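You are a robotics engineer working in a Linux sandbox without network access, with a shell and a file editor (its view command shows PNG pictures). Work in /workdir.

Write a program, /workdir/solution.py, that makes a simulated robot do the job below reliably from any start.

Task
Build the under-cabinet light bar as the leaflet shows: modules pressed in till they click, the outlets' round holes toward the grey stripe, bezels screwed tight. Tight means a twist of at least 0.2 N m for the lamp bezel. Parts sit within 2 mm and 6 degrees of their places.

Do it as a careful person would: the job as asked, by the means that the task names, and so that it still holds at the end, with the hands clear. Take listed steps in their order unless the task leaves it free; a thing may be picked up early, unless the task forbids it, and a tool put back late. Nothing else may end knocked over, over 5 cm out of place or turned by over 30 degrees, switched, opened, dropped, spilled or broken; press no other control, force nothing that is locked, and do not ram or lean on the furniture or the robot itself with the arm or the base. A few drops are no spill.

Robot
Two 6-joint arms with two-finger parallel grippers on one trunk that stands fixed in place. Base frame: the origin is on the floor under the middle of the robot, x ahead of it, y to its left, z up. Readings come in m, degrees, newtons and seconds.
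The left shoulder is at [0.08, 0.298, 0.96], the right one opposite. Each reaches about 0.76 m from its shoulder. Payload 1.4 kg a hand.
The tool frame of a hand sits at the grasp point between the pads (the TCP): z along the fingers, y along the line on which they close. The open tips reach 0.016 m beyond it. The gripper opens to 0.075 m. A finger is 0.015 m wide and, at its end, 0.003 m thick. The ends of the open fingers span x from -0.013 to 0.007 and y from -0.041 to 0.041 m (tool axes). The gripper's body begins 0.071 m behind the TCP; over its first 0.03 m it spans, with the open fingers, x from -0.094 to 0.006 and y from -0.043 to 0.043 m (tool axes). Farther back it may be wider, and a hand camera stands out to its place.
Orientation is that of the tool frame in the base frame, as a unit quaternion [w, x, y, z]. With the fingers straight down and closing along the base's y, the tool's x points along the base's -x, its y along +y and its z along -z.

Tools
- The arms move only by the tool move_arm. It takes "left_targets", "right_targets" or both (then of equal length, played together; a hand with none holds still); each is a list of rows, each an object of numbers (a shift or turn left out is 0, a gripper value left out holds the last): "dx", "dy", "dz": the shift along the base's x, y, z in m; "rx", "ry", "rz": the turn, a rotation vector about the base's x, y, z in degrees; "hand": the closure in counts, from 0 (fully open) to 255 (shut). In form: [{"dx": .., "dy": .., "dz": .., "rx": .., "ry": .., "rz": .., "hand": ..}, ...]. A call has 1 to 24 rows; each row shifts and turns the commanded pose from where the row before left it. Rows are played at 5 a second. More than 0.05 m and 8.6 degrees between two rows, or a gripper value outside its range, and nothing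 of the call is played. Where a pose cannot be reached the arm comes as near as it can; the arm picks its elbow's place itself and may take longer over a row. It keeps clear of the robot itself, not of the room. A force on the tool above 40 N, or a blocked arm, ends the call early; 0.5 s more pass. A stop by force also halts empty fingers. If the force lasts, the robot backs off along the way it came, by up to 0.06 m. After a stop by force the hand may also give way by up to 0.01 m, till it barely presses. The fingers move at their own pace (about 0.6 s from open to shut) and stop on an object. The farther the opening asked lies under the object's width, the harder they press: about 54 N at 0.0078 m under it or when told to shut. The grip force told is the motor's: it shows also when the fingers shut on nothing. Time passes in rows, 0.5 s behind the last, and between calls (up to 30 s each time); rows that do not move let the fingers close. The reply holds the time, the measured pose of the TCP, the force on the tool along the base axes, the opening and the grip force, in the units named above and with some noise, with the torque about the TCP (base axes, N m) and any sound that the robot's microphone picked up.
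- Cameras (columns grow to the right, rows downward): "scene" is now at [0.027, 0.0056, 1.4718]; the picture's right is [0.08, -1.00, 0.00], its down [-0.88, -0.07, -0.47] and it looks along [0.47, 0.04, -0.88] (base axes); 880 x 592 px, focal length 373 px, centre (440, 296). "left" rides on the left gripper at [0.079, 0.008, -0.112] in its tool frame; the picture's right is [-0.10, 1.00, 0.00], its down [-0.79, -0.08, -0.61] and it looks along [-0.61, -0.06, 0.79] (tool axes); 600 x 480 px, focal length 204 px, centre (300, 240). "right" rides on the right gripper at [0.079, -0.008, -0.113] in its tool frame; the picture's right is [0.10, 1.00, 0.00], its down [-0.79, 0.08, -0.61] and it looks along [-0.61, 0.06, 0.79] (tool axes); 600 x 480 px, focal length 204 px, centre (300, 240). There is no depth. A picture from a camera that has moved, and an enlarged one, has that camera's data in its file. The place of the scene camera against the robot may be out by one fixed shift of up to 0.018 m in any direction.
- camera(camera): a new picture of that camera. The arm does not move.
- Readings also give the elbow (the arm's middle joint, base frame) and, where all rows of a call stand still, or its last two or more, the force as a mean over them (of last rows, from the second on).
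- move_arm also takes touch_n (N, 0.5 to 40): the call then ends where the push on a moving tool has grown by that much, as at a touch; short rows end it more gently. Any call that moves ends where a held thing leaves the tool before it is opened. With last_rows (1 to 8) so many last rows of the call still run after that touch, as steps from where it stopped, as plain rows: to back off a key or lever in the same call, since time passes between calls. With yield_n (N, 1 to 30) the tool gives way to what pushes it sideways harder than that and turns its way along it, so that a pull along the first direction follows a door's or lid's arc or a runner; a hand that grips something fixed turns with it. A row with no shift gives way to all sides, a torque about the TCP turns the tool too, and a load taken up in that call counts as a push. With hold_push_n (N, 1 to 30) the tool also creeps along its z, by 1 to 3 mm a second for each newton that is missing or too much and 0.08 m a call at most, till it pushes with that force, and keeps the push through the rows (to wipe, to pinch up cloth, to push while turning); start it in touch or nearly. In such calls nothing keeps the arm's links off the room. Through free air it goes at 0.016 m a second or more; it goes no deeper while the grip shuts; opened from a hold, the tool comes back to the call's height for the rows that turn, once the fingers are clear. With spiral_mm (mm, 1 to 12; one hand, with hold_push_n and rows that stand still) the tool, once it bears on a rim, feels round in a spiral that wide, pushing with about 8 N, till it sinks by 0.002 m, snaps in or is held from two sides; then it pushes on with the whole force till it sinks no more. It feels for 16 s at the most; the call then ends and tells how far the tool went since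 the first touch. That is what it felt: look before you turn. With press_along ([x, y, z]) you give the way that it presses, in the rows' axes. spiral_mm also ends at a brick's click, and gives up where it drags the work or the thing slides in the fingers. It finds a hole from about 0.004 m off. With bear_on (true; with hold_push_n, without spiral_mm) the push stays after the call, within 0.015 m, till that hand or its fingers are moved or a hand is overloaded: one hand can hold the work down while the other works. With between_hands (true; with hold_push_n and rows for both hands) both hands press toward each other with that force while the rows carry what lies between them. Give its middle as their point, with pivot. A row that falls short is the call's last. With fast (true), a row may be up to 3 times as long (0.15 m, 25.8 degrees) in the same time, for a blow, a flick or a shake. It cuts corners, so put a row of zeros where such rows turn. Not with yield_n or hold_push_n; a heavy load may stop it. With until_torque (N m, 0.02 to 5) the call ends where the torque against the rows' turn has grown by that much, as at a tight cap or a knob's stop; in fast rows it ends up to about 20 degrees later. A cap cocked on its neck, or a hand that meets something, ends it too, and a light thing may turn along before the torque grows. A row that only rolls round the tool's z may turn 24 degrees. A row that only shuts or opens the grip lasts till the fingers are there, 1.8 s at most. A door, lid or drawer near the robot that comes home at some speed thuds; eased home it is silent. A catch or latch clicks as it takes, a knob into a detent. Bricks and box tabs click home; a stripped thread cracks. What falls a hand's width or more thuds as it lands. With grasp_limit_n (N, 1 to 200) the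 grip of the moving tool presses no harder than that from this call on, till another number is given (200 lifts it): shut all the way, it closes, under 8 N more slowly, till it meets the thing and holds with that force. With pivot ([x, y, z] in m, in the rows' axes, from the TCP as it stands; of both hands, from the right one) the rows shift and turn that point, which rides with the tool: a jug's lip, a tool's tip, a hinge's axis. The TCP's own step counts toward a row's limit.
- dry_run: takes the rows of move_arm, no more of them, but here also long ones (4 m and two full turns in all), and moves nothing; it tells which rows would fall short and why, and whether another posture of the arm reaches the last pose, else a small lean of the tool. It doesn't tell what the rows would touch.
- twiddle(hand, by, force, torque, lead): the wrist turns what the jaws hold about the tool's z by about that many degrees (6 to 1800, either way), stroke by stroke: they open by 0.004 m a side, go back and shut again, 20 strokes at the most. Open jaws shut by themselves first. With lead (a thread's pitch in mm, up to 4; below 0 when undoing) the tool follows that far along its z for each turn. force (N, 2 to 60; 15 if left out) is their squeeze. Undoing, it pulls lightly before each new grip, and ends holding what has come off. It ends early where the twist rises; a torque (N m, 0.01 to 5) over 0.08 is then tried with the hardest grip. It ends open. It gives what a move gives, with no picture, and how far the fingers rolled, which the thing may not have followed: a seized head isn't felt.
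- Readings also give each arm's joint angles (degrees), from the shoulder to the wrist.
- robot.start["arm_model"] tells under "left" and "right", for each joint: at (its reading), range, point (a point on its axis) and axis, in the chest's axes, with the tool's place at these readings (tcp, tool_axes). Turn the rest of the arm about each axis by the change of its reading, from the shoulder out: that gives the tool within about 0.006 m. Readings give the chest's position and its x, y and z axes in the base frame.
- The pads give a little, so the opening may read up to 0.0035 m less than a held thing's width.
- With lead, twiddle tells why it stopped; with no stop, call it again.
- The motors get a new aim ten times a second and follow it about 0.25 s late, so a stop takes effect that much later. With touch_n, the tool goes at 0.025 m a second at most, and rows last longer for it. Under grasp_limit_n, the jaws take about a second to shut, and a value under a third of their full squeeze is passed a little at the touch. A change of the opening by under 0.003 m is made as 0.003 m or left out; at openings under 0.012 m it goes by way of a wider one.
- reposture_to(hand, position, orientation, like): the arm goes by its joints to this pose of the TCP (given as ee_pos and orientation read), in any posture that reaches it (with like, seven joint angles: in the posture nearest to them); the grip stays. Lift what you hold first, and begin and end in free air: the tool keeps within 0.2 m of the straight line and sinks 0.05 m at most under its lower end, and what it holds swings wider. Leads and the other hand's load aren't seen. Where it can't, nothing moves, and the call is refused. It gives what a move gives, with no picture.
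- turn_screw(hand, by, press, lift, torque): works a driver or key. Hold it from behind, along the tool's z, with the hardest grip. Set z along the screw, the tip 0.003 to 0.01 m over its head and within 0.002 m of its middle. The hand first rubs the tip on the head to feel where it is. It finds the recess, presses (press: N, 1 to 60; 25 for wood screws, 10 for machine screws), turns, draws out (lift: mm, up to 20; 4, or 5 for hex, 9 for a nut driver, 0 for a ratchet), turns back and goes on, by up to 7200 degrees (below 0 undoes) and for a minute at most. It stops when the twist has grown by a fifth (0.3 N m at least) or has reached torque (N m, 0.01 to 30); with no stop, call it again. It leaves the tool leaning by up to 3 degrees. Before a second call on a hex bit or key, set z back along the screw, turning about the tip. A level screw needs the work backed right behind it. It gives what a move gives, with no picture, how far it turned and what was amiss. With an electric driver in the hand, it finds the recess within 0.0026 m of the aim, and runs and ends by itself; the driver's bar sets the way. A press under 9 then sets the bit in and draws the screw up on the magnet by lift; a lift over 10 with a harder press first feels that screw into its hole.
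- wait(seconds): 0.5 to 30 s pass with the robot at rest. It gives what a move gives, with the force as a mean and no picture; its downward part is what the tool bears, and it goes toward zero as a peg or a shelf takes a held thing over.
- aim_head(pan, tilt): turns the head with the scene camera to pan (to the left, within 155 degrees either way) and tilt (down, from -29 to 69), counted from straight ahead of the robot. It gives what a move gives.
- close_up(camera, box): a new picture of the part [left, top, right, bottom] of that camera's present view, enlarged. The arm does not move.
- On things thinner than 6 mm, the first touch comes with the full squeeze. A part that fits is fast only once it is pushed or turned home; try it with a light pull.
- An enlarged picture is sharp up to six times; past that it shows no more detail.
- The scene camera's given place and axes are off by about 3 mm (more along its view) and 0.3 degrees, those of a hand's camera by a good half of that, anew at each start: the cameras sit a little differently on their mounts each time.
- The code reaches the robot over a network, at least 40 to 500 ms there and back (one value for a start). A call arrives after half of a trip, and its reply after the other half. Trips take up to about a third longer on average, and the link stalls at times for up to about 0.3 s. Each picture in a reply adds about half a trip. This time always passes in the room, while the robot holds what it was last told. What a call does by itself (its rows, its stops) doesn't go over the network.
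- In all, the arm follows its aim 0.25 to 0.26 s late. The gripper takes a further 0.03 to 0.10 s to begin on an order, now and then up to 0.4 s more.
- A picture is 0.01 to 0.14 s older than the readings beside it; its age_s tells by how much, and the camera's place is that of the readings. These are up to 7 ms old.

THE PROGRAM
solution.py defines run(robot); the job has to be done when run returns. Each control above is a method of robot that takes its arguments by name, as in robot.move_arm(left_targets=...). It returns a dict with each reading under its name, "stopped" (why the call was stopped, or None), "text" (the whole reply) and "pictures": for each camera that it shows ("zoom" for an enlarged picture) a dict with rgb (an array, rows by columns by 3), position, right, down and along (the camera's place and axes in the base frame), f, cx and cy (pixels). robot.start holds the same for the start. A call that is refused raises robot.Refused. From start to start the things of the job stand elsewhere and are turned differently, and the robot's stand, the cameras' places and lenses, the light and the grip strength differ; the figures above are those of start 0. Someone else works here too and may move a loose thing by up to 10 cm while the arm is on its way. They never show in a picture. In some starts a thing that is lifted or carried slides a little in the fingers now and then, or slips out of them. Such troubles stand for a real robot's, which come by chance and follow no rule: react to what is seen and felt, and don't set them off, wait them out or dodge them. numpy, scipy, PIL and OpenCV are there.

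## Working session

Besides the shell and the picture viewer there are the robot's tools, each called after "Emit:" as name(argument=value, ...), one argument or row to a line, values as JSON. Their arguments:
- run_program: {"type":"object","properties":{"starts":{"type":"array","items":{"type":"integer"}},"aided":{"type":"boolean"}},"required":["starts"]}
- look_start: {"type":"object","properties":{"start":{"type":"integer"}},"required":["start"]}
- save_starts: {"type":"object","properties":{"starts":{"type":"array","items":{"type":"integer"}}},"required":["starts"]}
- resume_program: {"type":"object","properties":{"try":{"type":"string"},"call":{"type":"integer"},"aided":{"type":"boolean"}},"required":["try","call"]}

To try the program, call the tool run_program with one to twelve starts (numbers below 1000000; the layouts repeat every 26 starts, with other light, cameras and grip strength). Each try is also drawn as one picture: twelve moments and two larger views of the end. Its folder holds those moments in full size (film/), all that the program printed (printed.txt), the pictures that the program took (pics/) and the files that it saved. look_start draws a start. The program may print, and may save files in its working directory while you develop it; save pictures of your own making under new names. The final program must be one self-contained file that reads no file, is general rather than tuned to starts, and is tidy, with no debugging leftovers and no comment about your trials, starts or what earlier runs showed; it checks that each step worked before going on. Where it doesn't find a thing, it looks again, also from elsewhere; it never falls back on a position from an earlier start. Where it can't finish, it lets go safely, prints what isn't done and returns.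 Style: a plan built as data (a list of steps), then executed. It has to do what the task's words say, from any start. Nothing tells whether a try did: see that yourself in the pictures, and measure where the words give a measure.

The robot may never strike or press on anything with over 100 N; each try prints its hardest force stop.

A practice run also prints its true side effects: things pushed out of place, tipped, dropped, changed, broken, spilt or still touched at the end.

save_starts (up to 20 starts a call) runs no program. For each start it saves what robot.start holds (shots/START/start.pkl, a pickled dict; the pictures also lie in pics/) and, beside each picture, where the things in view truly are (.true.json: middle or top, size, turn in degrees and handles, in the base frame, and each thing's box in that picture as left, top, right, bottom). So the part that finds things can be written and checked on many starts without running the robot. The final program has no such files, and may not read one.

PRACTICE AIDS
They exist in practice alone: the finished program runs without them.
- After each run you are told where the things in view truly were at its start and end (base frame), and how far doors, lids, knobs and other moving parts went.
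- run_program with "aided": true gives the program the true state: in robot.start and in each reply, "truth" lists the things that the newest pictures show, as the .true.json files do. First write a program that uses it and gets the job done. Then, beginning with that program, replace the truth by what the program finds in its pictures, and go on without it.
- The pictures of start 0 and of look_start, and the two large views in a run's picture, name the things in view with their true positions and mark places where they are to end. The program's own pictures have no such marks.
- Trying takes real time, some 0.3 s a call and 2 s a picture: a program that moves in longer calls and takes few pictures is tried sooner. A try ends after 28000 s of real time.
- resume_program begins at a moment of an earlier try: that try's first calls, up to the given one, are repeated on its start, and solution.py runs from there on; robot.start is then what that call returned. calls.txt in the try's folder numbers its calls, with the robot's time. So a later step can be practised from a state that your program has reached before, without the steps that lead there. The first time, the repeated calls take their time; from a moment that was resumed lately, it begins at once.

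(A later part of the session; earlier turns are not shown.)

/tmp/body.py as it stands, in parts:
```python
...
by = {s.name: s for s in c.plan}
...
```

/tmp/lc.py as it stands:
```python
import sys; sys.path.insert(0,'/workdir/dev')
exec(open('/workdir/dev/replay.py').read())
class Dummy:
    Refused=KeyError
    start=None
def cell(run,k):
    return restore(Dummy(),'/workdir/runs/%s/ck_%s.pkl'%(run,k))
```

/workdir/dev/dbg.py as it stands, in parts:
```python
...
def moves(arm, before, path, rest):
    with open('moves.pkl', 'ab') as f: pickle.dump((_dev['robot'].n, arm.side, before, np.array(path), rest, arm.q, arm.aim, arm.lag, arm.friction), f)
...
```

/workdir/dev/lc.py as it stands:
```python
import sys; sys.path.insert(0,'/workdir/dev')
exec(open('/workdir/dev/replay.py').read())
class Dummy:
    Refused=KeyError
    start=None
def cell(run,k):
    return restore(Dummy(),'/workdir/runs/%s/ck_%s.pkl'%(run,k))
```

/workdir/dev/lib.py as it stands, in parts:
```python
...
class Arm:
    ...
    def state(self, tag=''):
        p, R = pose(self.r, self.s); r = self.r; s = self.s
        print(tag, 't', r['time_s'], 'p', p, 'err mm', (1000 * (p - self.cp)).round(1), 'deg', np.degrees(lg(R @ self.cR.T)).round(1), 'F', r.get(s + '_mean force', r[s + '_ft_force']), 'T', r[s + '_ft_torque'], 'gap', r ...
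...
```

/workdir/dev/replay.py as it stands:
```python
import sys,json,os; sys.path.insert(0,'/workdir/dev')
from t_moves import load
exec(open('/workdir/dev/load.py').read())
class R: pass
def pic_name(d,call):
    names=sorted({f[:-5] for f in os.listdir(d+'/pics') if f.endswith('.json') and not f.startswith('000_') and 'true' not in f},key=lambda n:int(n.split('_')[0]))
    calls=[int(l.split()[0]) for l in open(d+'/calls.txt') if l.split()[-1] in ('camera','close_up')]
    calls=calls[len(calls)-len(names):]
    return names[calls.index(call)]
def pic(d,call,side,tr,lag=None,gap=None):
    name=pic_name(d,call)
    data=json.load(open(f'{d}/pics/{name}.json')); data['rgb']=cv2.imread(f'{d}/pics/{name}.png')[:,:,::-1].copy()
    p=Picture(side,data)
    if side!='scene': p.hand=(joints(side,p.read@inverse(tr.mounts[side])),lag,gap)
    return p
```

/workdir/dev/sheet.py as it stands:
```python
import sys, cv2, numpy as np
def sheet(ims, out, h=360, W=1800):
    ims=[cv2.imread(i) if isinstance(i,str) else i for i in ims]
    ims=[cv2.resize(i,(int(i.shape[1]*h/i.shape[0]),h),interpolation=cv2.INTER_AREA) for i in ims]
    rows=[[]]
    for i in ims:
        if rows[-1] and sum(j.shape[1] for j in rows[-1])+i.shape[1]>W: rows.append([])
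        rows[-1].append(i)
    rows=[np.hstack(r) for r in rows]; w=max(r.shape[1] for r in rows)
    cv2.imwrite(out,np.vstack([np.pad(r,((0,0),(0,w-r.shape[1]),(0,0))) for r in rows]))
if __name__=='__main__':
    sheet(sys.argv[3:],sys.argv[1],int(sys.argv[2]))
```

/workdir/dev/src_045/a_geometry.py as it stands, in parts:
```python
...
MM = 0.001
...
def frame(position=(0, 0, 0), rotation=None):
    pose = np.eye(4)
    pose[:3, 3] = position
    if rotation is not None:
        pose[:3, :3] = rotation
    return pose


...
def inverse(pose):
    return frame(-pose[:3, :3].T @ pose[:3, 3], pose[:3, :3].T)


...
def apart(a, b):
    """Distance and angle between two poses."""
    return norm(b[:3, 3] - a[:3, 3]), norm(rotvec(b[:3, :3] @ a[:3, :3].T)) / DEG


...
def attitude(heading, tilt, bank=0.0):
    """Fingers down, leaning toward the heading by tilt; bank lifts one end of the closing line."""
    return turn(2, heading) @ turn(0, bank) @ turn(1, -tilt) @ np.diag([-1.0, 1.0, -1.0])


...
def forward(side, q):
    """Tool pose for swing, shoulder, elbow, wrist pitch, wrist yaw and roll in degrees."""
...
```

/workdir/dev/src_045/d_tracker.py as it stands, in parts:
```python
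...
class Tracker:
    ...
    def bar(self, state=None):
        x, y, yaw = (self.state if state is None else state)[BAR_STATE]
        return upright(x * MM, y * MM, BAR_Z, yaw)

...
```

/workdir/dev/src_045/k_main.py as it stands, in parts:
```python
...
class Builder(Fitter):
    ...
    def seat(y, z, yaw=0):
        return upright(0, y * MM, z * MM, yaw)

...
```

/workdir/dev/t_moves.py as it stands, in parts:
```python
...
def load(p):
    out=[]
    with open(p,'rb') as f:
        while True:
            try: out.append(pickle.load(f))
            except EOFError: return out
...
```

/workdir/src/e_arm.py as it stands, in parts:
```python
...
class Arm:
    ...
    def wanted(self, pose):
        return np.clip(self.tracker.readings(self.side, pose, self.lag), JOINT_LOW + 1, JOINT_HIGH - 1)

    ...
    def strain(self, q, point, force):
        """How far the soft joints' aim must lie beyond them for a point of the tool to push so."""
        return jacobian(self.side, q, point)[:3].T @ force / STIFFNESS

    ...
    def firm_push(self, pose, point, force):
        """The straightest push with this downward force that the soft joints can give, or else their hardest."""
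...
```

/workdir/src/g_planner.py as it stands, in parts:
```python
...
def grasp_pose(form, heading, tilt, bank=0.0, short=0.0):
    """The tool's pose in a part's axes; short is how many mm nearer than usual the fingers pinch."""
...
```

```bash
cd /workdir && cat > /tmp/p.py <<'E'
exec(open('/workdir/dev/lc.py').read())
def log(*a): pass
c=cell('048_start21','t2'); tr=c.tracker; bar=tr.bar(); by={s.name:s for s in c.plan}
print(tr.state[21:30],tr.state[60:63], c.arms['right'].friction)
def show(name,side,pose,point,forces):
    arm=c.arms[side]; arm.lag[:]=0; arm.lag[1]=1; q=arm.wanted(pose); print(name,'q',q)
    for f in forces:
        p=arm.firm_push(pose,point,f); s=arm.strain(q,point,p); a=q+s+arm.lag*arm.friction*(1,1,1,0,0,0)
        d,ang=apart(forward(side,q),forward(side,a))
        print('   ',p,'strain',s,'lead %.0f mm %.1f deg'%(d*1000,ang),(forward(side,a)-forward(side,q))[:3,3]*1000, forward(side,a)[:3,3]*1000)
tip=np.array([5,0,15.5])*MM
for name,side,h,t in (('USB module','right',180,51),('switch','right',180,45),('middle lamp','left',335,45)):
    g=grasp_pose(by[name].kind,h,t); show(name,side,bar@by[name].seat@g,inverse(g)[:3,3],(8,12,16,19,22))
g=frame((0,0,0.032)-attitude(180,45)@tip,attitude(180,45)); show('tips','right',bar@by['USB module'].seat@g,tip,(8,12,16,19))
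E
python /tmp/p.py; for s in 10 17; do grep "=====\|lead\|in?\|press \|\*\*\|^[a-zA-Z]" runs/048_start$s/out.txt | cut -c1-140; done; sed -n 60,68p runs/048_start21/calls.txt; sed -n 76,82p runs/048_start21/calls.txt;  sed -n 155,160p runs/048_start21/calls.txt; sed -n 207,214p runs/048_start21/calls.txt
```

```text
[-0.3 -0.4 -0.6 -4.9  0.5 -2.1  0.5  0.2  2.1] [-24.4   2.8  -0.6] [0.3 1.2 0.6 0.7 0.5 0.6]
USB module q [28.5 63.1 50.1 24.4 21.  20.7]
    [ 0.  0. -8.] strain [ 0.   3.4  2.1  6.  -1.6  0. ] lead 87 mm 12.8 deg [-47.3 -20.4 -70.2] [575.1 -66.9 708.6]
    [  0.   0. -12.] strain [ 0.   5.1  3.1  9.1 -2.4  0. ] lead 123 mm 18.7 deg [-71.5 -31.  -95.5] [550.9 -77.4 683.3]
    [  2.9   1.4 -16. ] strain [ 0.   6.4  3.4  7.7 -3.6  0.6] lead 133 mm 18.8 deg [ -74.7  -28.2 -107. ] [547.7 -74.6 671.8]
    [  6.    2.8 -19. ] strain [ 0.   7.1  3.3  5.2 -4.6  1.2] lead 133 mm 17.1 deg [ -70.1  -21.7 -111.3] [552.4 -68.1 667.5]
    [ 10.    4.6 -22. ] strain [ 0.1  7.7  3.1  1.4 -5.7  2. ] lead 127 mm 14.1 deg [ -59.4  -11.3 -111.2] [563.  -57.7 667.5]
switch q [23.1 61.2 50.2 30.9 15.4 18.7]
    [ 0.  0. -8.] strain [ 0.   3.3  2.   5.3 -1.2  0. ] lead 80 mm 11.8 deg [-46.  -16.  -63.8] [ 576.5 -109.4  717. ]
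    [  0.   0. -12.] strain [ 0.   5.   3.   7.9 -1.7  0. ] lead 113 mm 17.2 deg [-69.  -24.  -86.4] [ 553.4 -117.4  694.4]
    [  2.2   0.9 -16. ] strain [ 0.   6.3  3.4  7.  -2.5  0.4] lead 126 mm 18.0 deg [-74.5 -23.7 -99.2] [ 547.9 -117.1  681.6]
    [  4.4   1.7 -19. ] strain [ 0.   7.2  3.6  5.6 -3.   0.7] lead 132 mm 17.6 deg [ -74.6  -21.5 -106.8] [ 547.9 -114.9  674. ]
    [  7.2   2.7 -22. ] strain [ 0.   7.9  3.6  3.2 -3.7  1.1] lead 133 mm 16.2 deg [ -70.1  -17.1 -112.1] [ 552.4 -110.5  668.7]
middle lamp q [-28.   57.7  55.4  18.7  -3.    1.1]
    [ 0.  0. -8.] strain [ 0.   3.5  2.2  7.2  0.3 -0.1] lead 95 mm 14.2 deg [-48.8  24.7 -77.5] [566.9  39.9 731.5]
    [  1.1  -0.5 -12. ] strain [ 0.   5.1  3.1  9.3  0.5 -0.2] lead 125 mm 18.7 deg [ -66.9   33.8 -100.3] [548.7  48.9 708.7]
    [  5.   -2.5 -16. ] strain [ 0.   6.3  3.2  7.4  0.8 -0.3] lead 132 mm 18.2 deg [ -65.8   32.6 -109.3] [549.8  47.8 699.7]
    [  8.5  -4.2 -19. ] strain [ 0.   7.1  3.1  5.2  0.9 -0.3] lead 133 mm 16.8 deg [ -61.4   29.8 -113.6] [554.3  45.  695.4]
    [ 11.8  -5.9 -22. ] strain [ 0.1  8.   3.1  3.3  1.1 -0.3] lead 135 mm 15.7 deg [ -58.3   27.8 -118.6] [557.3  42.9 690.4]
tips q [27.7 66.8 37.4 39.3 18.5 22.3]
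    [ 0.  0. -8.] strain [ 0.   3.4  2.1  5.2 -1.5  0. ] lead 82 mm 12.0 deg [-44.  -18.4 -66.7] [578.2 -64.8 721.2]
    [  0.   0. -12.] strain [ 0.   5.2  3.1  7.8 -2.2  0. ] lead 116 mm 17.4 deg [-66.3 -27.7 -90.7] [555.9 -74.1 697.3]
    [  2.2   1.  -16. ] strain [ 0.   6.6  3.6  7.3 -3.2  0.3] lead 132 mm 18.8 deg [ -74.2  -28.3 -106. ] [548.  -74.7 682. ]
    [  6.    2.8 -19. ] strain [ 0.   7.3  3.5  3.7 -4.1  0.9] lead 129 mm 16.0 deg [ -64.5  -19.4 -109.8] [557.7 -65.9 678.1]
  30 ===== first outlet
  63   lead [0.7 0.7 0. ] [1000.9    0. ]
  80   in? [-0.6  0.7  1.7  1.6 -0.2 -0.6]
  81   press 8 [ 0.  0. -8.] [-3.0, 2.7, 10.2] [-0.3 -0.1 -0.2] 0
  82   press 12 [  0.   0. -12.] [-5.8, 3.0, 14.3] [-0.7 -0.1 -0.7] 0
  83   ** heard: snap
  83   press 16 [  0.7  -0.3 -16. ] [-4.0, 2.6, 18.8] [-1.1  0.7 -1.7] 1
first outlet: done
  89 ===== second outlet
 129   lead [0.7 0.7 0. ] [1003.5    1.8]
 146   in? [-1.3  0.2  1.4  1.3 -0.4 -0.4]
 147   press 8 [ 0.  0. -8.] [-1.9, 1.4, 10.3] [-0.2  0.3 -0.2] 0
 148   press 12 [  0.   0. -12.] [-3.1, 2.3, 14.9] [-0.7  0.7 -0.7] 0
 149   press 16 [  0.7  -0.4 -16. ] [-3.4, 2.2, 18.0] [-1.6  1.1 -1.5] 0
 150   ** heard: snap
 150   press 19 [  2.5  -1.3 -19. ] [-7.6, 3.9, 20.2] [-1.3  1.  -2.4] 1
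second outlet: done
 156 ===== USB module
 191   lead [ 0.7 -0.7  0. ] [1000.7    0. ]
 207   in? [-1.9  0.1  0.3 -0.8  0.1 -0.6]
 208   press 8 [ 0.  0. -8.] [1.1, -0.4, 9.0] [ 0.2 -0.6 -1.9] 0
 209   press 12 [  0.   0. -12.] [-3.1, -3.0, 12.3] [-1.4 -0.6 -3.2] 0
 210   press 16 [  0.7   0.3 -16. ] [-0.4, 0.2, 15.7] [-2.1 -1.  -4.2] 0
 211   ** heard: snap
 211   press 19 [  2.6   1.1 -19. ] [-1.3, -1.3, 18.5] [-1.5 -0.4 -5. ] 1
USB module: done
 217 ===== switch
 229   lead [ 0.7 -0.7  0. ] [1000.9    0.5]
 245   in? [ 1.8  0.1  0.4  1.4 -0.1  0.1]
 246   press 8 [ 0.  0. -8.] [-4.0, -1.0, 8.5] [ 0.  -1.2 -1.8] 0
 247   press 12 [  0.   0. -12.] [0.1, -0.7, 13.2] [-0.9 -1.2 -2.8] 0
 248   press 16 [  0.   0. -16.] [-3.4, -1.2, 17.0] [-2.5 -1.8 -4.3] 0
 249   press 19 [  1.8   0.6 -19. ] [-0.7, -1.0, 20.5] [-1.3 -0.9 -4.2] 0
 250   ** heard: snap
 250   press 22 [  3.1   1.  -22. ] [-1.5, -1.4, 23.3] [-1.7 -0.8 -5.9] 1
switch: done
  30 ===== first outlet
  85   lead [0.7 0.7 0. ] [1001.7    0.2]
  99   in? [-0.6  0.3  1.4  1.1 -1.5  0.2]
 100   press 8 [ 0.  0. -8.] [1.6, 0.3, 10.3] [-0.3  0.6 -1.3] 0
 101   press 12 [  0.   0. -12.] [0.8, 0.8, 13.4] [-1.1  0.6 -1.9] 0
 102   press 16 [  0.   0. -16.] [0.7, 0.1, 18.2] [-2.7  0.7 -3. ] 0
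 103   press 19 [  1.7  -0.8 -19. ] [-3.5, 2.0, 19.7] [-2.5  0.2 -3.2] 0
 104   ** heard: snap
 104   press 22 [  4.   -1.8 -22. ] [-5.3, 2.9, 23.5] [-2.4  0.2 -4.5] 1
first outlet: done
 110 ===== second outlet
 152   lead [0.7 0.7 0. ] [1005.2    1. ]
 168   in? [-0.7  0.2  1.4  1.7 -0.8 -0.9]
 169   press 8 [ 0.  0. -8.] [-6.1, 3.8, 10.2] [-0.6 -0.4 -1.3] 0
 170   press 12 [  0.   0. -12.] [-5.0, 2.5, 13.4] [-1.7 -0.3 -2.5] 0
 171   press 16 [  0.7  -0.4 -16. ] [-5.7, 3.5, 18.4] [-2.8  0.  -3.3] 0
 172   ** heard: snap
 172   press 19 [  2.5  -1.3 -19. ] [-5.4, 2.5, 21.3] [-2.3 -0.2 -4.2] 1
second outlet: done
 178 ===== USB module
 192   lead [ 0.7 -0.7  0. ] [1000.9    0. ]
 210   in? [-1.1  0.2  1.2 -0.2  0.5  0.2]
 211   press 8 [ 0.  0. -8.] [-5.0, -2.3, 8.8] [-0.5 -0.2 -1.3] 0
 212   press 12 [  0.   0. -12.] [-5.0, -1.9, 14.0] [-1.8  0.3 -2.4] 0
 213   press 16 [  0.7   0.3 -16. ] [-2.7, -0.3, 17.7] [-1.9 -0.5 -3.5] 0
 214   press 19 [  1.8   0.7 -19. ] [-3.8, -0.7, 19.7] [-1.8 -0.7 -4. ] 0
 215   ** heard: snap
 215   press 22 [  4.1   1.7 -22. ] [-6.9, -2.2, 23.5] [-1.3 -0.4 -4.8] 1
USB module: done
 221 ===== switch
 233   lead [ 0.7 -0.7  0. ] [1000.9    0.5]
 247   in? [1.7 0.3 0.4 0.7 0.6 0. ]
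 248   press 8 [ 0.  0. -8.] [4.5, 1.1, 11.7] [ 0.4  0.2 -1.7] 0
 249   press 12 [  0.   0. -12.] [0.7, 0.5, 14.5] [-0.3  0.1 -2.6] 0
 250   press 16 [  0.   0. -16.] [0.8, 0.2, 18.8] [-1.9 -0.8 -3.7] 0
 251   ** heard: snap
 251   press 19 [  1.8   0.6 -19. ] [-6.1, -2.1, 20.1] [-1.8 -0.8 -4.7] 1
switch: done
60 95.4 s move_arm
61 96.6 s move_arm
62 96.8 s camera
63 97.0 s close_up
64 98.9 s move_arm
65 101.1 s move_arm
66 102.1 s move_arm
67 103.2 s move_arm
68 105.0 s move_arm
76 112.0 s move_arm
77 113.0 s move_arm
78 114.1 s move_arm
79 115.5 s move_arm
80 117.5 s move_arm
81 119.3 s move_arm
82 121.0 s wait
155 233.9 s move_arm
156 235.0 s move_arm
157 236.4 s move_arm
158 237.9 s move_arm
159 239.8 s move_arm
160 241.7 s move_arm
207 312.0 s camera
208 312.2 s close_up
209 314.1 s move_arm
210 315.5 s move_arm
211 317.0 s move_arm
212 318.4 s move_arm
213 320.3 s move_arm
214 321.4 s move_arm
```

```bash
cd /workdir && sed -n 1,45p runs/048_start47/out.txt | grep -v "stray?" | cut -c1-420; sed -n 31,72p runs/048_start47/calls.txt | tr '\n' ';'; ls runs/048_start47/fits | head -20
```

```text
  23 calibrated {'left': np.int64(6), 'right': np.int64(5)} [625.4  20.4   0. ] [ 5.5 -7.4  1.4  0.2  0.1  0.1]
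  30 head: bar 0.93 0.93 [625.4  20.5   0.1] [625.4  20.5   0.1]
  30 survey 19 usb(695,-279) lamp(507,217) lamp(542,292) lamp(775,263) reflector(466,-120) reflector(460,40) reflector(482,121) lens(481,-209) lens(482,-305) lens(729,102) bezel(744,-75) bezel(747,9) bezel(426,210) cover(782,-270)? cover(373,63) outlet(361,-198) outlet(436,-42) switch(558,-254)
  30 CKPT 0 t=39
  30 ===== USB module
  30 choose usb [ 695.5 -279.8  150. ] right [ 26.1  56.  180.   54.    0.    0. ]
  36   look 0.84 [-8.2 -0.8 -0.   0.   0.  -8.9] bar 0.82 [624.8  20.4   0. ]
  36   sighted usb [-8.2 -0.8 -0.  -0.   0.  -8.9] facing 1.00
  36   settle [-17.8  -8.9  -3.4]
  37   settle [-12.7 -20.  -38.1]
  39   settle [-0.8 -5.7  7. ]
  40   settle [-6.5 -6.2  0. ]
  41   settle [-5.4 -4.4 -6.1]
  43   settle [-5.7 -6.2  2.2]
  44   settle [-3.9 -4.8  3.8]
  46   look 0.87 [-7. -0. -0. -0.  0. -9.]
  46   settle [-5.2 -8.   5. ]
  47   settle [-4.3 -7.1  7.4]
  48   settle [-4.2 -7.   6.2]
  49   settle [-5.7 -7.3  4.4]
  50   settle [-7.6 -8.6 -0.6]
  51   settle [-7.9 -9.  -2.5]
  53   settle [-6.3 -7.5  7.7]
USB module: the right hand doesn't come to rest where it should
  54 CKPT t1 t=95
  67 head: bar 0.93 0.93 [624.   20.5  -0. ] [624.   20.5  -0. ]
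  67 survey 17 usb(697,-284) lamp(506,217) lamp(541,292) lamp(774,263) reflector(464,-119) reflector(480,122) reflector(458,40) lens(480,-209) lens(481,-305) lens(727,101) bezel(741,-76) bezel(745,8) bezel(425,211) cover(372,65) outlet(360,-197) outlet(435,-41) switch(557,-254)
  67 survey 1 usb(697,-284) lamp(506,217) lamp(541,292) lamp(774,263) reflector(464,-119) reflector(480,122) reflector(458,40) lens(480,-209) lens(481,-305) lens(727,101) bezel(741,-76) bezel(745,8) bezel(425,211) cover(372,65) cover(766,-318)! outlet(360,-197) outlet(435,-41) switch(557,-254)
  67 ===== USB module
  67 choose usb [ 697.9 -284.1  142.5] right [ 26.9  75.  247.5  54.   -5.    0. ]
  70   ** stopped in row 21 (right hand): the arm was blocked; the commanded pose is now the measured one
USB module: the right arm was stopped: stopped in row 21 (right hand): the arm was blocked; the commanded pose is now the measured one
  70 CKPT t2 t=142
  81 head: bar 0.93 0.93 [624.   20.5  -0. ] [624.   20.5  -0. ]
  81 survey 17 usb(698,-284) lamp(506,217) lamp(541,292) lamp(774,263) reflector(464,-119) reflector(458,40) reflector(480,122) lens(480,-209) lens(481,-305) lens(727,101) bezel(741,-76) bezel(745,8) bezel(425,211) cover(372,65) outlet(360,-197) outlet(435,-41) switch(557,-254)
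31 50.9 s move_arm;32 52.5 s move_arm;33 57.6 s move_arm;34 61.9 s move_arm;35 62.0 s camera;36 62.3 s close_up;37 65.0 s move_arm;38 67.7 s move_arm;39 70.0 s move_arm;40 71.7 s move_arm;41 73.3 s move_arm;42 74.8 s move_arm;43 76.9 s move_arm;44 78.5 s move_arm;45 80.6 s move_arm;46 80.8 s close_up;47 82.7 s move_arm;48 84.3 s move_arm;49 86.0 s move_arm;50 87.7 s move_arm;51 89.4 s move_arm;52 90.8 s move_arm;53 92.9 s move_arm;54 94.8 s move_arm;55 96.5 s wait;56 97.6 s move_arm;57 99.5 s move_arm;58 102.4 s move_arm;59 107.3 s move_arm;60 109.0 s move_arm;61 109.1 s camera;62 109.4 s close_up;63 109.7 s close_up;64 110.0 s close_up;65 110.2 s close_up;66 110.5 s close_up;67 110.7 s close_up;68 134.8 s move_arm;69 136.3 s move_arm;70 141.8 s move_arm;71 143.4 s wait;72 144.9 s move_arm;0030_survey.jpg
0036_look.jpg
0046_look.jpg
0067_survey.jpg
0081_survey.jpg
0086_look.jpg
0092_look.jpg
0096_look.jpg
0101_look.jpg
0115_look.jpg
0120_look.jpg
0124_look.jpg
0128_look.jpg
0138_look.jpg
0141_look.jpg
0144_look.jpg
0148_look.jpg
0158_look.jpg
0161_look.jpg
0164_look.jpg
```

```bash
cd /workdir && cat > /tmp/m.py <<'E'
exec(open('/workdir/dev/lc.py').read())
for run,hi in (('048_start47',92),('048_start21',46)):
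    print(run); c=cell(run,0); print(c.tracker.state[21:30],c.tracker.state[60:63])
    for r in load('/workdir/runs/%s/moves.pkl'%run):
        n,side,before,path,rest,q,aim,lag,fr=r
        if side=='right' and 30<n<=hi: print(n,len(path),'goal',path[-1],'err',q-path[-1],'aim-q',aim-q,'lag',lag)
E
python /tmp/m.py; python dev/sheet.py /tmp/s.png 420 runs/048_start47/fits/0036_look.jpg runs/048_start47/fits/0046_look.jpg runs/048_start21/fits/0036_look.jpg
```

```text
048_start47
[-0.4 -0.9 -0.6 -4.2  0.6 -2.2  0.5  0.1  2. ] [-22.4   5.3  -5. ]
32 2 goal [-55.8   9.3  86.1  79.9   0.6   0.2] err [-0.1 -0.1  0.1  0.1  0.1  0.1] aim-q [-0.2 -1.4 -1.   0.6  0.5  0.1] lag [-1.  -1.  -1.   1.   1.   0.3]
33 20 goal [ 7.8 62.5 15.4 59.4 29.  26.5] err [ 0.3  0.5 -1.4 -0.6 -0.8 -0.6] aim-q [ 0.1  1.   0.5 -0.1  1.4  1.2] lag [ 1.  1. -1. -1.  1.  1.]
34 15 goal [ 8.  67.8 37.9 31.5 29.1 26.7] err [ 0.   1.2  0.6  1.7 -0.   0.1] aim-q [ 0.3  0.3  0.3 -2.4  0.5  0.5] lag [ 1.  1.  1. -1.  1.  1.]
37 4 goal [ 8.7 80.3 15.7 46.  36.2 34.9] err [-0.3  6.6 -7.   4.9  0.1 -0.2] aim-q [ 0.6 -5.2  6.2 -4.2  0.4  0.8] lag [ 1.  1. -1.  1.  1.  1.]
38 9 goal [ 8.7 79.4 15.4 47.2 36.1 34.9] err [-0.2  0.6 -3.9  0.1  0.1 -0.1] aim-q [ 0.5 -2.   4.6 -0.7 -0.2  0.7] lag [ 1.  -1.   1.  -1.  -0.2  1. ]
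39 5 goal [ 8.8 80.  15.7 46.  36.  34.9] err [-0.2  0.2 -0.8 -0.2  0.2  0.1] aim-q [ 0.5  1.2  1.5  0.8 -0.7  0.5] lag [ 1.   1.   1.   1.  -0.9  1. ]
40 2 goal [ 8.8 80.2 15.7 46.3 35.9 34.9] err [ 0.1 -0.4  0.7 -0.1  0.1  0. ] aim-q [ 0.2  1.8  0.1  0.6 -0.6 -0.1] lag [ 1.  1.  1.  1. -1. -0.]
41 2 goal [ 8.8 80.2 15.7 46.3 35.9 34.8] err [-0.   2.5 -4.   0.7 -0.1 -0.1] aim-q [ 0.1 -1.1  3.2 -1.1 -0.4 -0.4] lag [ 0.2  1.  -1.  -0.8 -1.  -0.8]
42 3 goal [ 8.7 79.4 15.4 47.  35.9 34.7] err [-0.1  1.2 -4.7  1.7 -0.2 -0. ] aim-q [ 0.1 -2.5  5.2 -1.2  0.3 -0.5] lag [-0.2 -1.   1.   1.   0.2 -0.8]
43 4 goal [ 8.7 80.  15.7 46.3 36.  34.7] err [ 0.  -0.2  0.4  0.1 -0.2 -0.1] aim-q [ 0.1  1.6  0.2  0.1  0.7 -0.3] lag [ 0.3  1.   1.   0.3  1.  -0.6]
44 2 goal [ 8.7 80.2 15.7 46.2 36.1 34.7] err [-0.   0.9 -2.8  0.8 -0.2 -0.1] aim-q [ 0.2  0.4  2.3 -1.3  0.8  0.3] lag [ 0.6  1.  -1.  -1.   1.   0.3]
45 4 goal [ 8.8 81.8 15.5 44.5 36.1 34.8] err [ 0.  -1.   1.3 -0.5 -0.1 -0.1] aim-q [ 0.2  2.3 -0.9 -0.2  0.7  0.7] lag [ 0.7  1.   1.  -1.   1.   0.9]
47 2 goal [ 9.  81.4 16.5 44.1 36.4 35. ] err [-0.2 -0.5 -0.7  0.1 -0.2 -0.3] aim-q [0.5 1.8 0.4 0.1 0.8 0.9] lag [ 1.   1.  -1.   0.4  1.   1. ]
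48 2 goal [ 9.  81.4 16.2 44.3 36.4 35. ] err [-0.1 -0.9  1.2 -0.9  0.  -0. ] aim-q [ 0.5  2.3 -0.9  1.5  0.5  0.6] lag [1. 1. 1. 1. 1. 1.]
49 2 goal [ 9.  81.4 16.5 44.4 36.4 35. ] err [-0.   0.1 -1.3  0.4  0.1  0.1] aim-q [0.3 1.3 1.1 0.3 0.1 0.5] lag [ 1.   1.  -1.   1.   0.3  1. ]
50 2 goal [ 9.  81.4 16.2 44.4 36.3 35. ] err [ 0.  -1.1  2.6 -1.1  0.1  0.1] aim-q [ 0.3  2.5 -2.3  1.4 -0.6 -0.3] lag [ 1.   1.   1.   0.4 -0.8 -0.3]
51 2 goal [ 9.  81.4 16.5 44.3 36.1 34.8] err [-0.   0.   0.1 -0.1  0.2 -0. ] aim-q [ 0.2  1.  -0.3  0.2 -0.8 -0.6] lag [ 0.6  0.7 -1.   0.3 -1.  -1. ]
52 3 goal [ 8.9 80.5 16.2 45.2 36.1 34.7] err [-0.  -1.4  0.4 -0.9  0.2 -0.3] aim-q [ 0.1 -0.  -0.6  1.6 -0.8 -0.3] lag [ 0.3 -1.  -1.   1.  -1.  -1. ]
53 4 goal [ 8.9 81.1 16.2 44.4 36.1 34.7] err [ 0.   0.9 -2.9  1.6  0.2 -0.2] aim-q [ 0.   0.5  2.6 -1.2 -0.8  0.7] lag [ 0.2  1.  -1.   0.7 -1.   0.9]
54 3 goal [ 8.9 81.4 16.2 44.4 36.1 35. ] err [-0.1 -0.1  0.2  0.1  0.2  0.2] aim-q [ 0.1  1.5  0.1 -0.7 -0.8  0.4] lag [-0.1  1.   1.  -1.  -1.   1. ]
57 4 goal [ 8.9 77.8 16.5 47.8 36.2 35.2] err [-0.   0.5 -3.2  0.9 -0.   0. ] aim-q [ 0.  -1.9  3.  -0.2 -0.6  0.6] lag [-0.1 -1.  -1.   1.  -1.   1. ]
58 9 goal [ 8.8 62.5 16.2 61.5 36.2 35.2] err [-0.2  0.5 -0.6  0.5 -0.2 -0. ] aim-q [ 0.1 -2.   0.8  0.1 -0.5  0.6] lag [-0.1 -1.   1.   1.  -1.   1. ]
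59 19 goal [-55.    9.4  86.5  79.1  -0.1   0.1] err [-0.3 -0.8 -1.7  0.6 -0.3  0.4] aim-q [ 0.  -0.8  1.9  0.  -0.3 -1. ] lag [-1. -1.  1.  1. -1. -1.]
60 2 goal [-55.2   9.9  90.1  75.1  -0.2  -0.1] err [-0.   1.3 -0.4  0.3 -0.1 -0.1] aim-q [ 0.3  0.2  0.6 -0.9  0.7 -0.5] lag [ 1.  1.  1. -1.  1. -1.]
69 2 goal [-55.1  10.7  85.1  80.9  -0.   -0.4] err [ 0.1 -1.   1.2  0.2  0.1 -0.2] aim-q [ 0.2 -0.3 -1.4  0.4  0.6 -0.4] lag [ 1. -1. -1.  1.  1. -1.]
72 2 goal [ -2.7  61.3  16.2  59.9 -24.2 -22.7] err [ 0.2 -3.7  4.  -2.   0.  -0.1] aim-q [ 0.1  2.5 -3.6  2.6 -0.6 -0.5] lag [ 1. -1.  1.  1. -1. -1.]
73 18 goal [-54.9   9.4  86.3  79.4  -0.1  -0.1] err [-0.9  0.7  2.1 -1.  -0.5 -0.3] aim-q [ 0.6 -1.9 -1.8  1.6  1.1  0.9] lag [-1. -1.  1.  1.  1.  1.]
74 2 goal [-55.1   9.9  90.1  75.1   0.1   0.1] err [-0.1  0.7 -1.2 -0.  -0.1  0.2] aim-q [ 0.4  0.5  1.5 -0.6  0.7  0.4] lag [ 1.  1.  1. -1.  1.  1.]
82 2 goal [-55.3  10.2  85.8  78.6   0.    0.3] err [0.1 0.3 0.4 0.  0.1 0.2] aim-q [ 0.2 -1.4 -0.8  0.6  0.5  0.4] lag [ 1. -1. -1.  1.  1.  1.]
83 19 goal [ -3.   62.1  16.2  56.2 -24.1 -22.4] err [ 0.   3.3 -3.8  1.8 -0.4 -0. ] aim-q [ 0.3 -2.2  3.4 -2.4 -0.2 -0.6] lag [ 1.  1. -1. -1. -1. -1.]
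84 15 goal [ -3.   65.4  43.3  25.8 -24.4 -22.7] err [ 0.1 -1.4  2.4 -1.1  0.  -0.1] aim-q [ 0.2  2.4 -2.1  0.4  0.3 -0.5] lag [ 0.9  1.   1.  -1.   0.6 -1. ]
87 4 goal [ -3.2  67.4  43.4  23.6 -23.6 -22.2] err [-0.1 -0.8 -0.   0.3 -0.  -0.1] aim-q [-0.1  1.8 -0.2 -1.   0.6  0.7] lag [-0.8  1.  -1.  -1.   1.   1. ]
88 2 goal [ -3.4  67.4  43.2  23.6 -23.6 -22. ] err [-0.1 -0.8  0.2 -0.4  0.1 -0.1] aim-q [-0.2  1.8 -0.5 -0.3  0.5  0.7] lag [-0.9  1.  -1.  -1.   1.   1. ]
89 2 goal [ -3.4  67.4  43.2  23.6 -23.6 -22. ] err [-0.1 -0.3  0.1 -0.3 -0.   0.3] aim-q [ 0.1  1.3 -0.4  1.  -0.2  0.3] lag [ 0.2  1.  -1.   1.  -0.4  1. ]
90 1 goal [ -3.2  67.4  43.2  23.9 -23.8 -22. ] err [ 0.  -0.  -0.3  0.3  0.2 -0.1] aim-q [ 0.3  1.1  0.   0.4 -0.8 -0.5] lag [ 1.  1. -1.  1. -1. -1.]
91 4 goal [ -3.2  69.2  42.9  22.4 -23.9 -22.3] err [-0.  -0.1 -0.1  0.4  0.2 -0. ] aim-q [ 0.2  1.1  0.  -1.1 -0.8 -0.6] lag [ 0.8  1.  -0.3 -1.  -1.  -1. ]
048_start21
[-0.3 -0.9 -0.3 -4.7  0.4 -2.3  0.4  0.1  2. ] [-22.5   3.   -3.5]
32 2 goal [-55.7   9.6  85.8  80.1   0.7  -0.5] err [-0.  -0.   0.1  0.4  0.  -0.5] aim-q [-0.3 -1.4 -0.9  0.4  0.5 -0.1] lag [-1. -1. -1.  1.  1. -1.]
33 19 goal [ 7.4 62.  15.2 63.3 27.7 27.7] err [ 0.2  4.3 -5.4  3.1 -0.8 -0.3] aim-q [ 0.1 -2.8  4.6 -3.8  1.3  0.9] lag [ 1.  1. -1. -1.  1.  1.]
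34 15 goal [ 7.6 70.6 30.2 39.6 27.8 28. ] err [-0.  -1.6  4.  -2.  -0.1 -0.1] aim-q [ 0.3  2.9 -3.2  1.2  0.6  0.6] lag [ 1.  1.  1. -1.  1.  1.]
37 3 goal [ 7.4 74.8 25.2 40.7 28.1 28.2] err [-0.2 -1.1  1.8 -0.6 -0.1 -0.2] aim-q [ 0.   2.5 -2.5  1.5  0.6  0.8] lag [-0.6  1.  -1.   1.   1.   1. ]
38 3 goal [ 7.2 76.  25.9 38.9 28.1 28.2] err [-0.1  0.1 -1.   0.9 -0.2 -0.1] aim-q [-0.   1.2  0.2 -1.8  0.7  0.7] lag [-0.4  1.  -1.  -1.   1.   1. ]
40 1 goal [ 7.4 76.2 25.7 38.5 28.2 28.3] err [-0.   0.4  0.3  0.4  0.1  0.1] aim-q [ 0.3  0.9  0.5 -1.4  0.4  0.4] lag [ 1.  1.  1. -1.  1.  1.]
41 3 goal [ 7.6 75.5 25.6 39.7 28.2 28.3] err [-0.2  0.7 -1.1  0.7  0.1  0.2] aim-q [ 0.5 -2.   0.4  0.3 -0.1 -0.2] lag [ 1.  -1.  -1.   1.   0.  -0.1]
42 1 goal [ 7.6 76.  25.8 38.8 28.1 28.1] err [-0.2 -0.4  0.2 -0.2  0.   0.1] aim-q [ 0.5 -0.9  0.6 -0.8 -0.5 -0.7] lag [ 1. -1.  1. -1. -1. -1.]
43 2 goal [ 7.6 75.9 26.  38.6 27.9 28. ] err [-0.1  0.3 -0.7  0.4  0.3  0.3] aim-q [ 0.4  0.9  1.5 -1.4 -0.8 -0.8] lag [ 1.  1.  1. -1. -1. -1.]
44 1 goal [ 7.6 76.2 26.  38.6 27.9 28. ] err [-0.1 -0.4  0.2 -0.3 -0.  -0.4] aim-q [ 0.4  0.2  0.5 -0.7 -0.5 -0.1] lag [ 1.  -0.1  1.  -1.  -1.  -1. ]
46 3 goal [ 7.5 74.7 22.8 43.  27.8 27.8] err [-0.   1.4 -1.9  1.7 -0.1 -0. ] aim-q [ 0.3 -2.6  1.1 -0.7 -0.5 -0.5] lag [ 1. -1. -1.  1. -1. -1.]
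```

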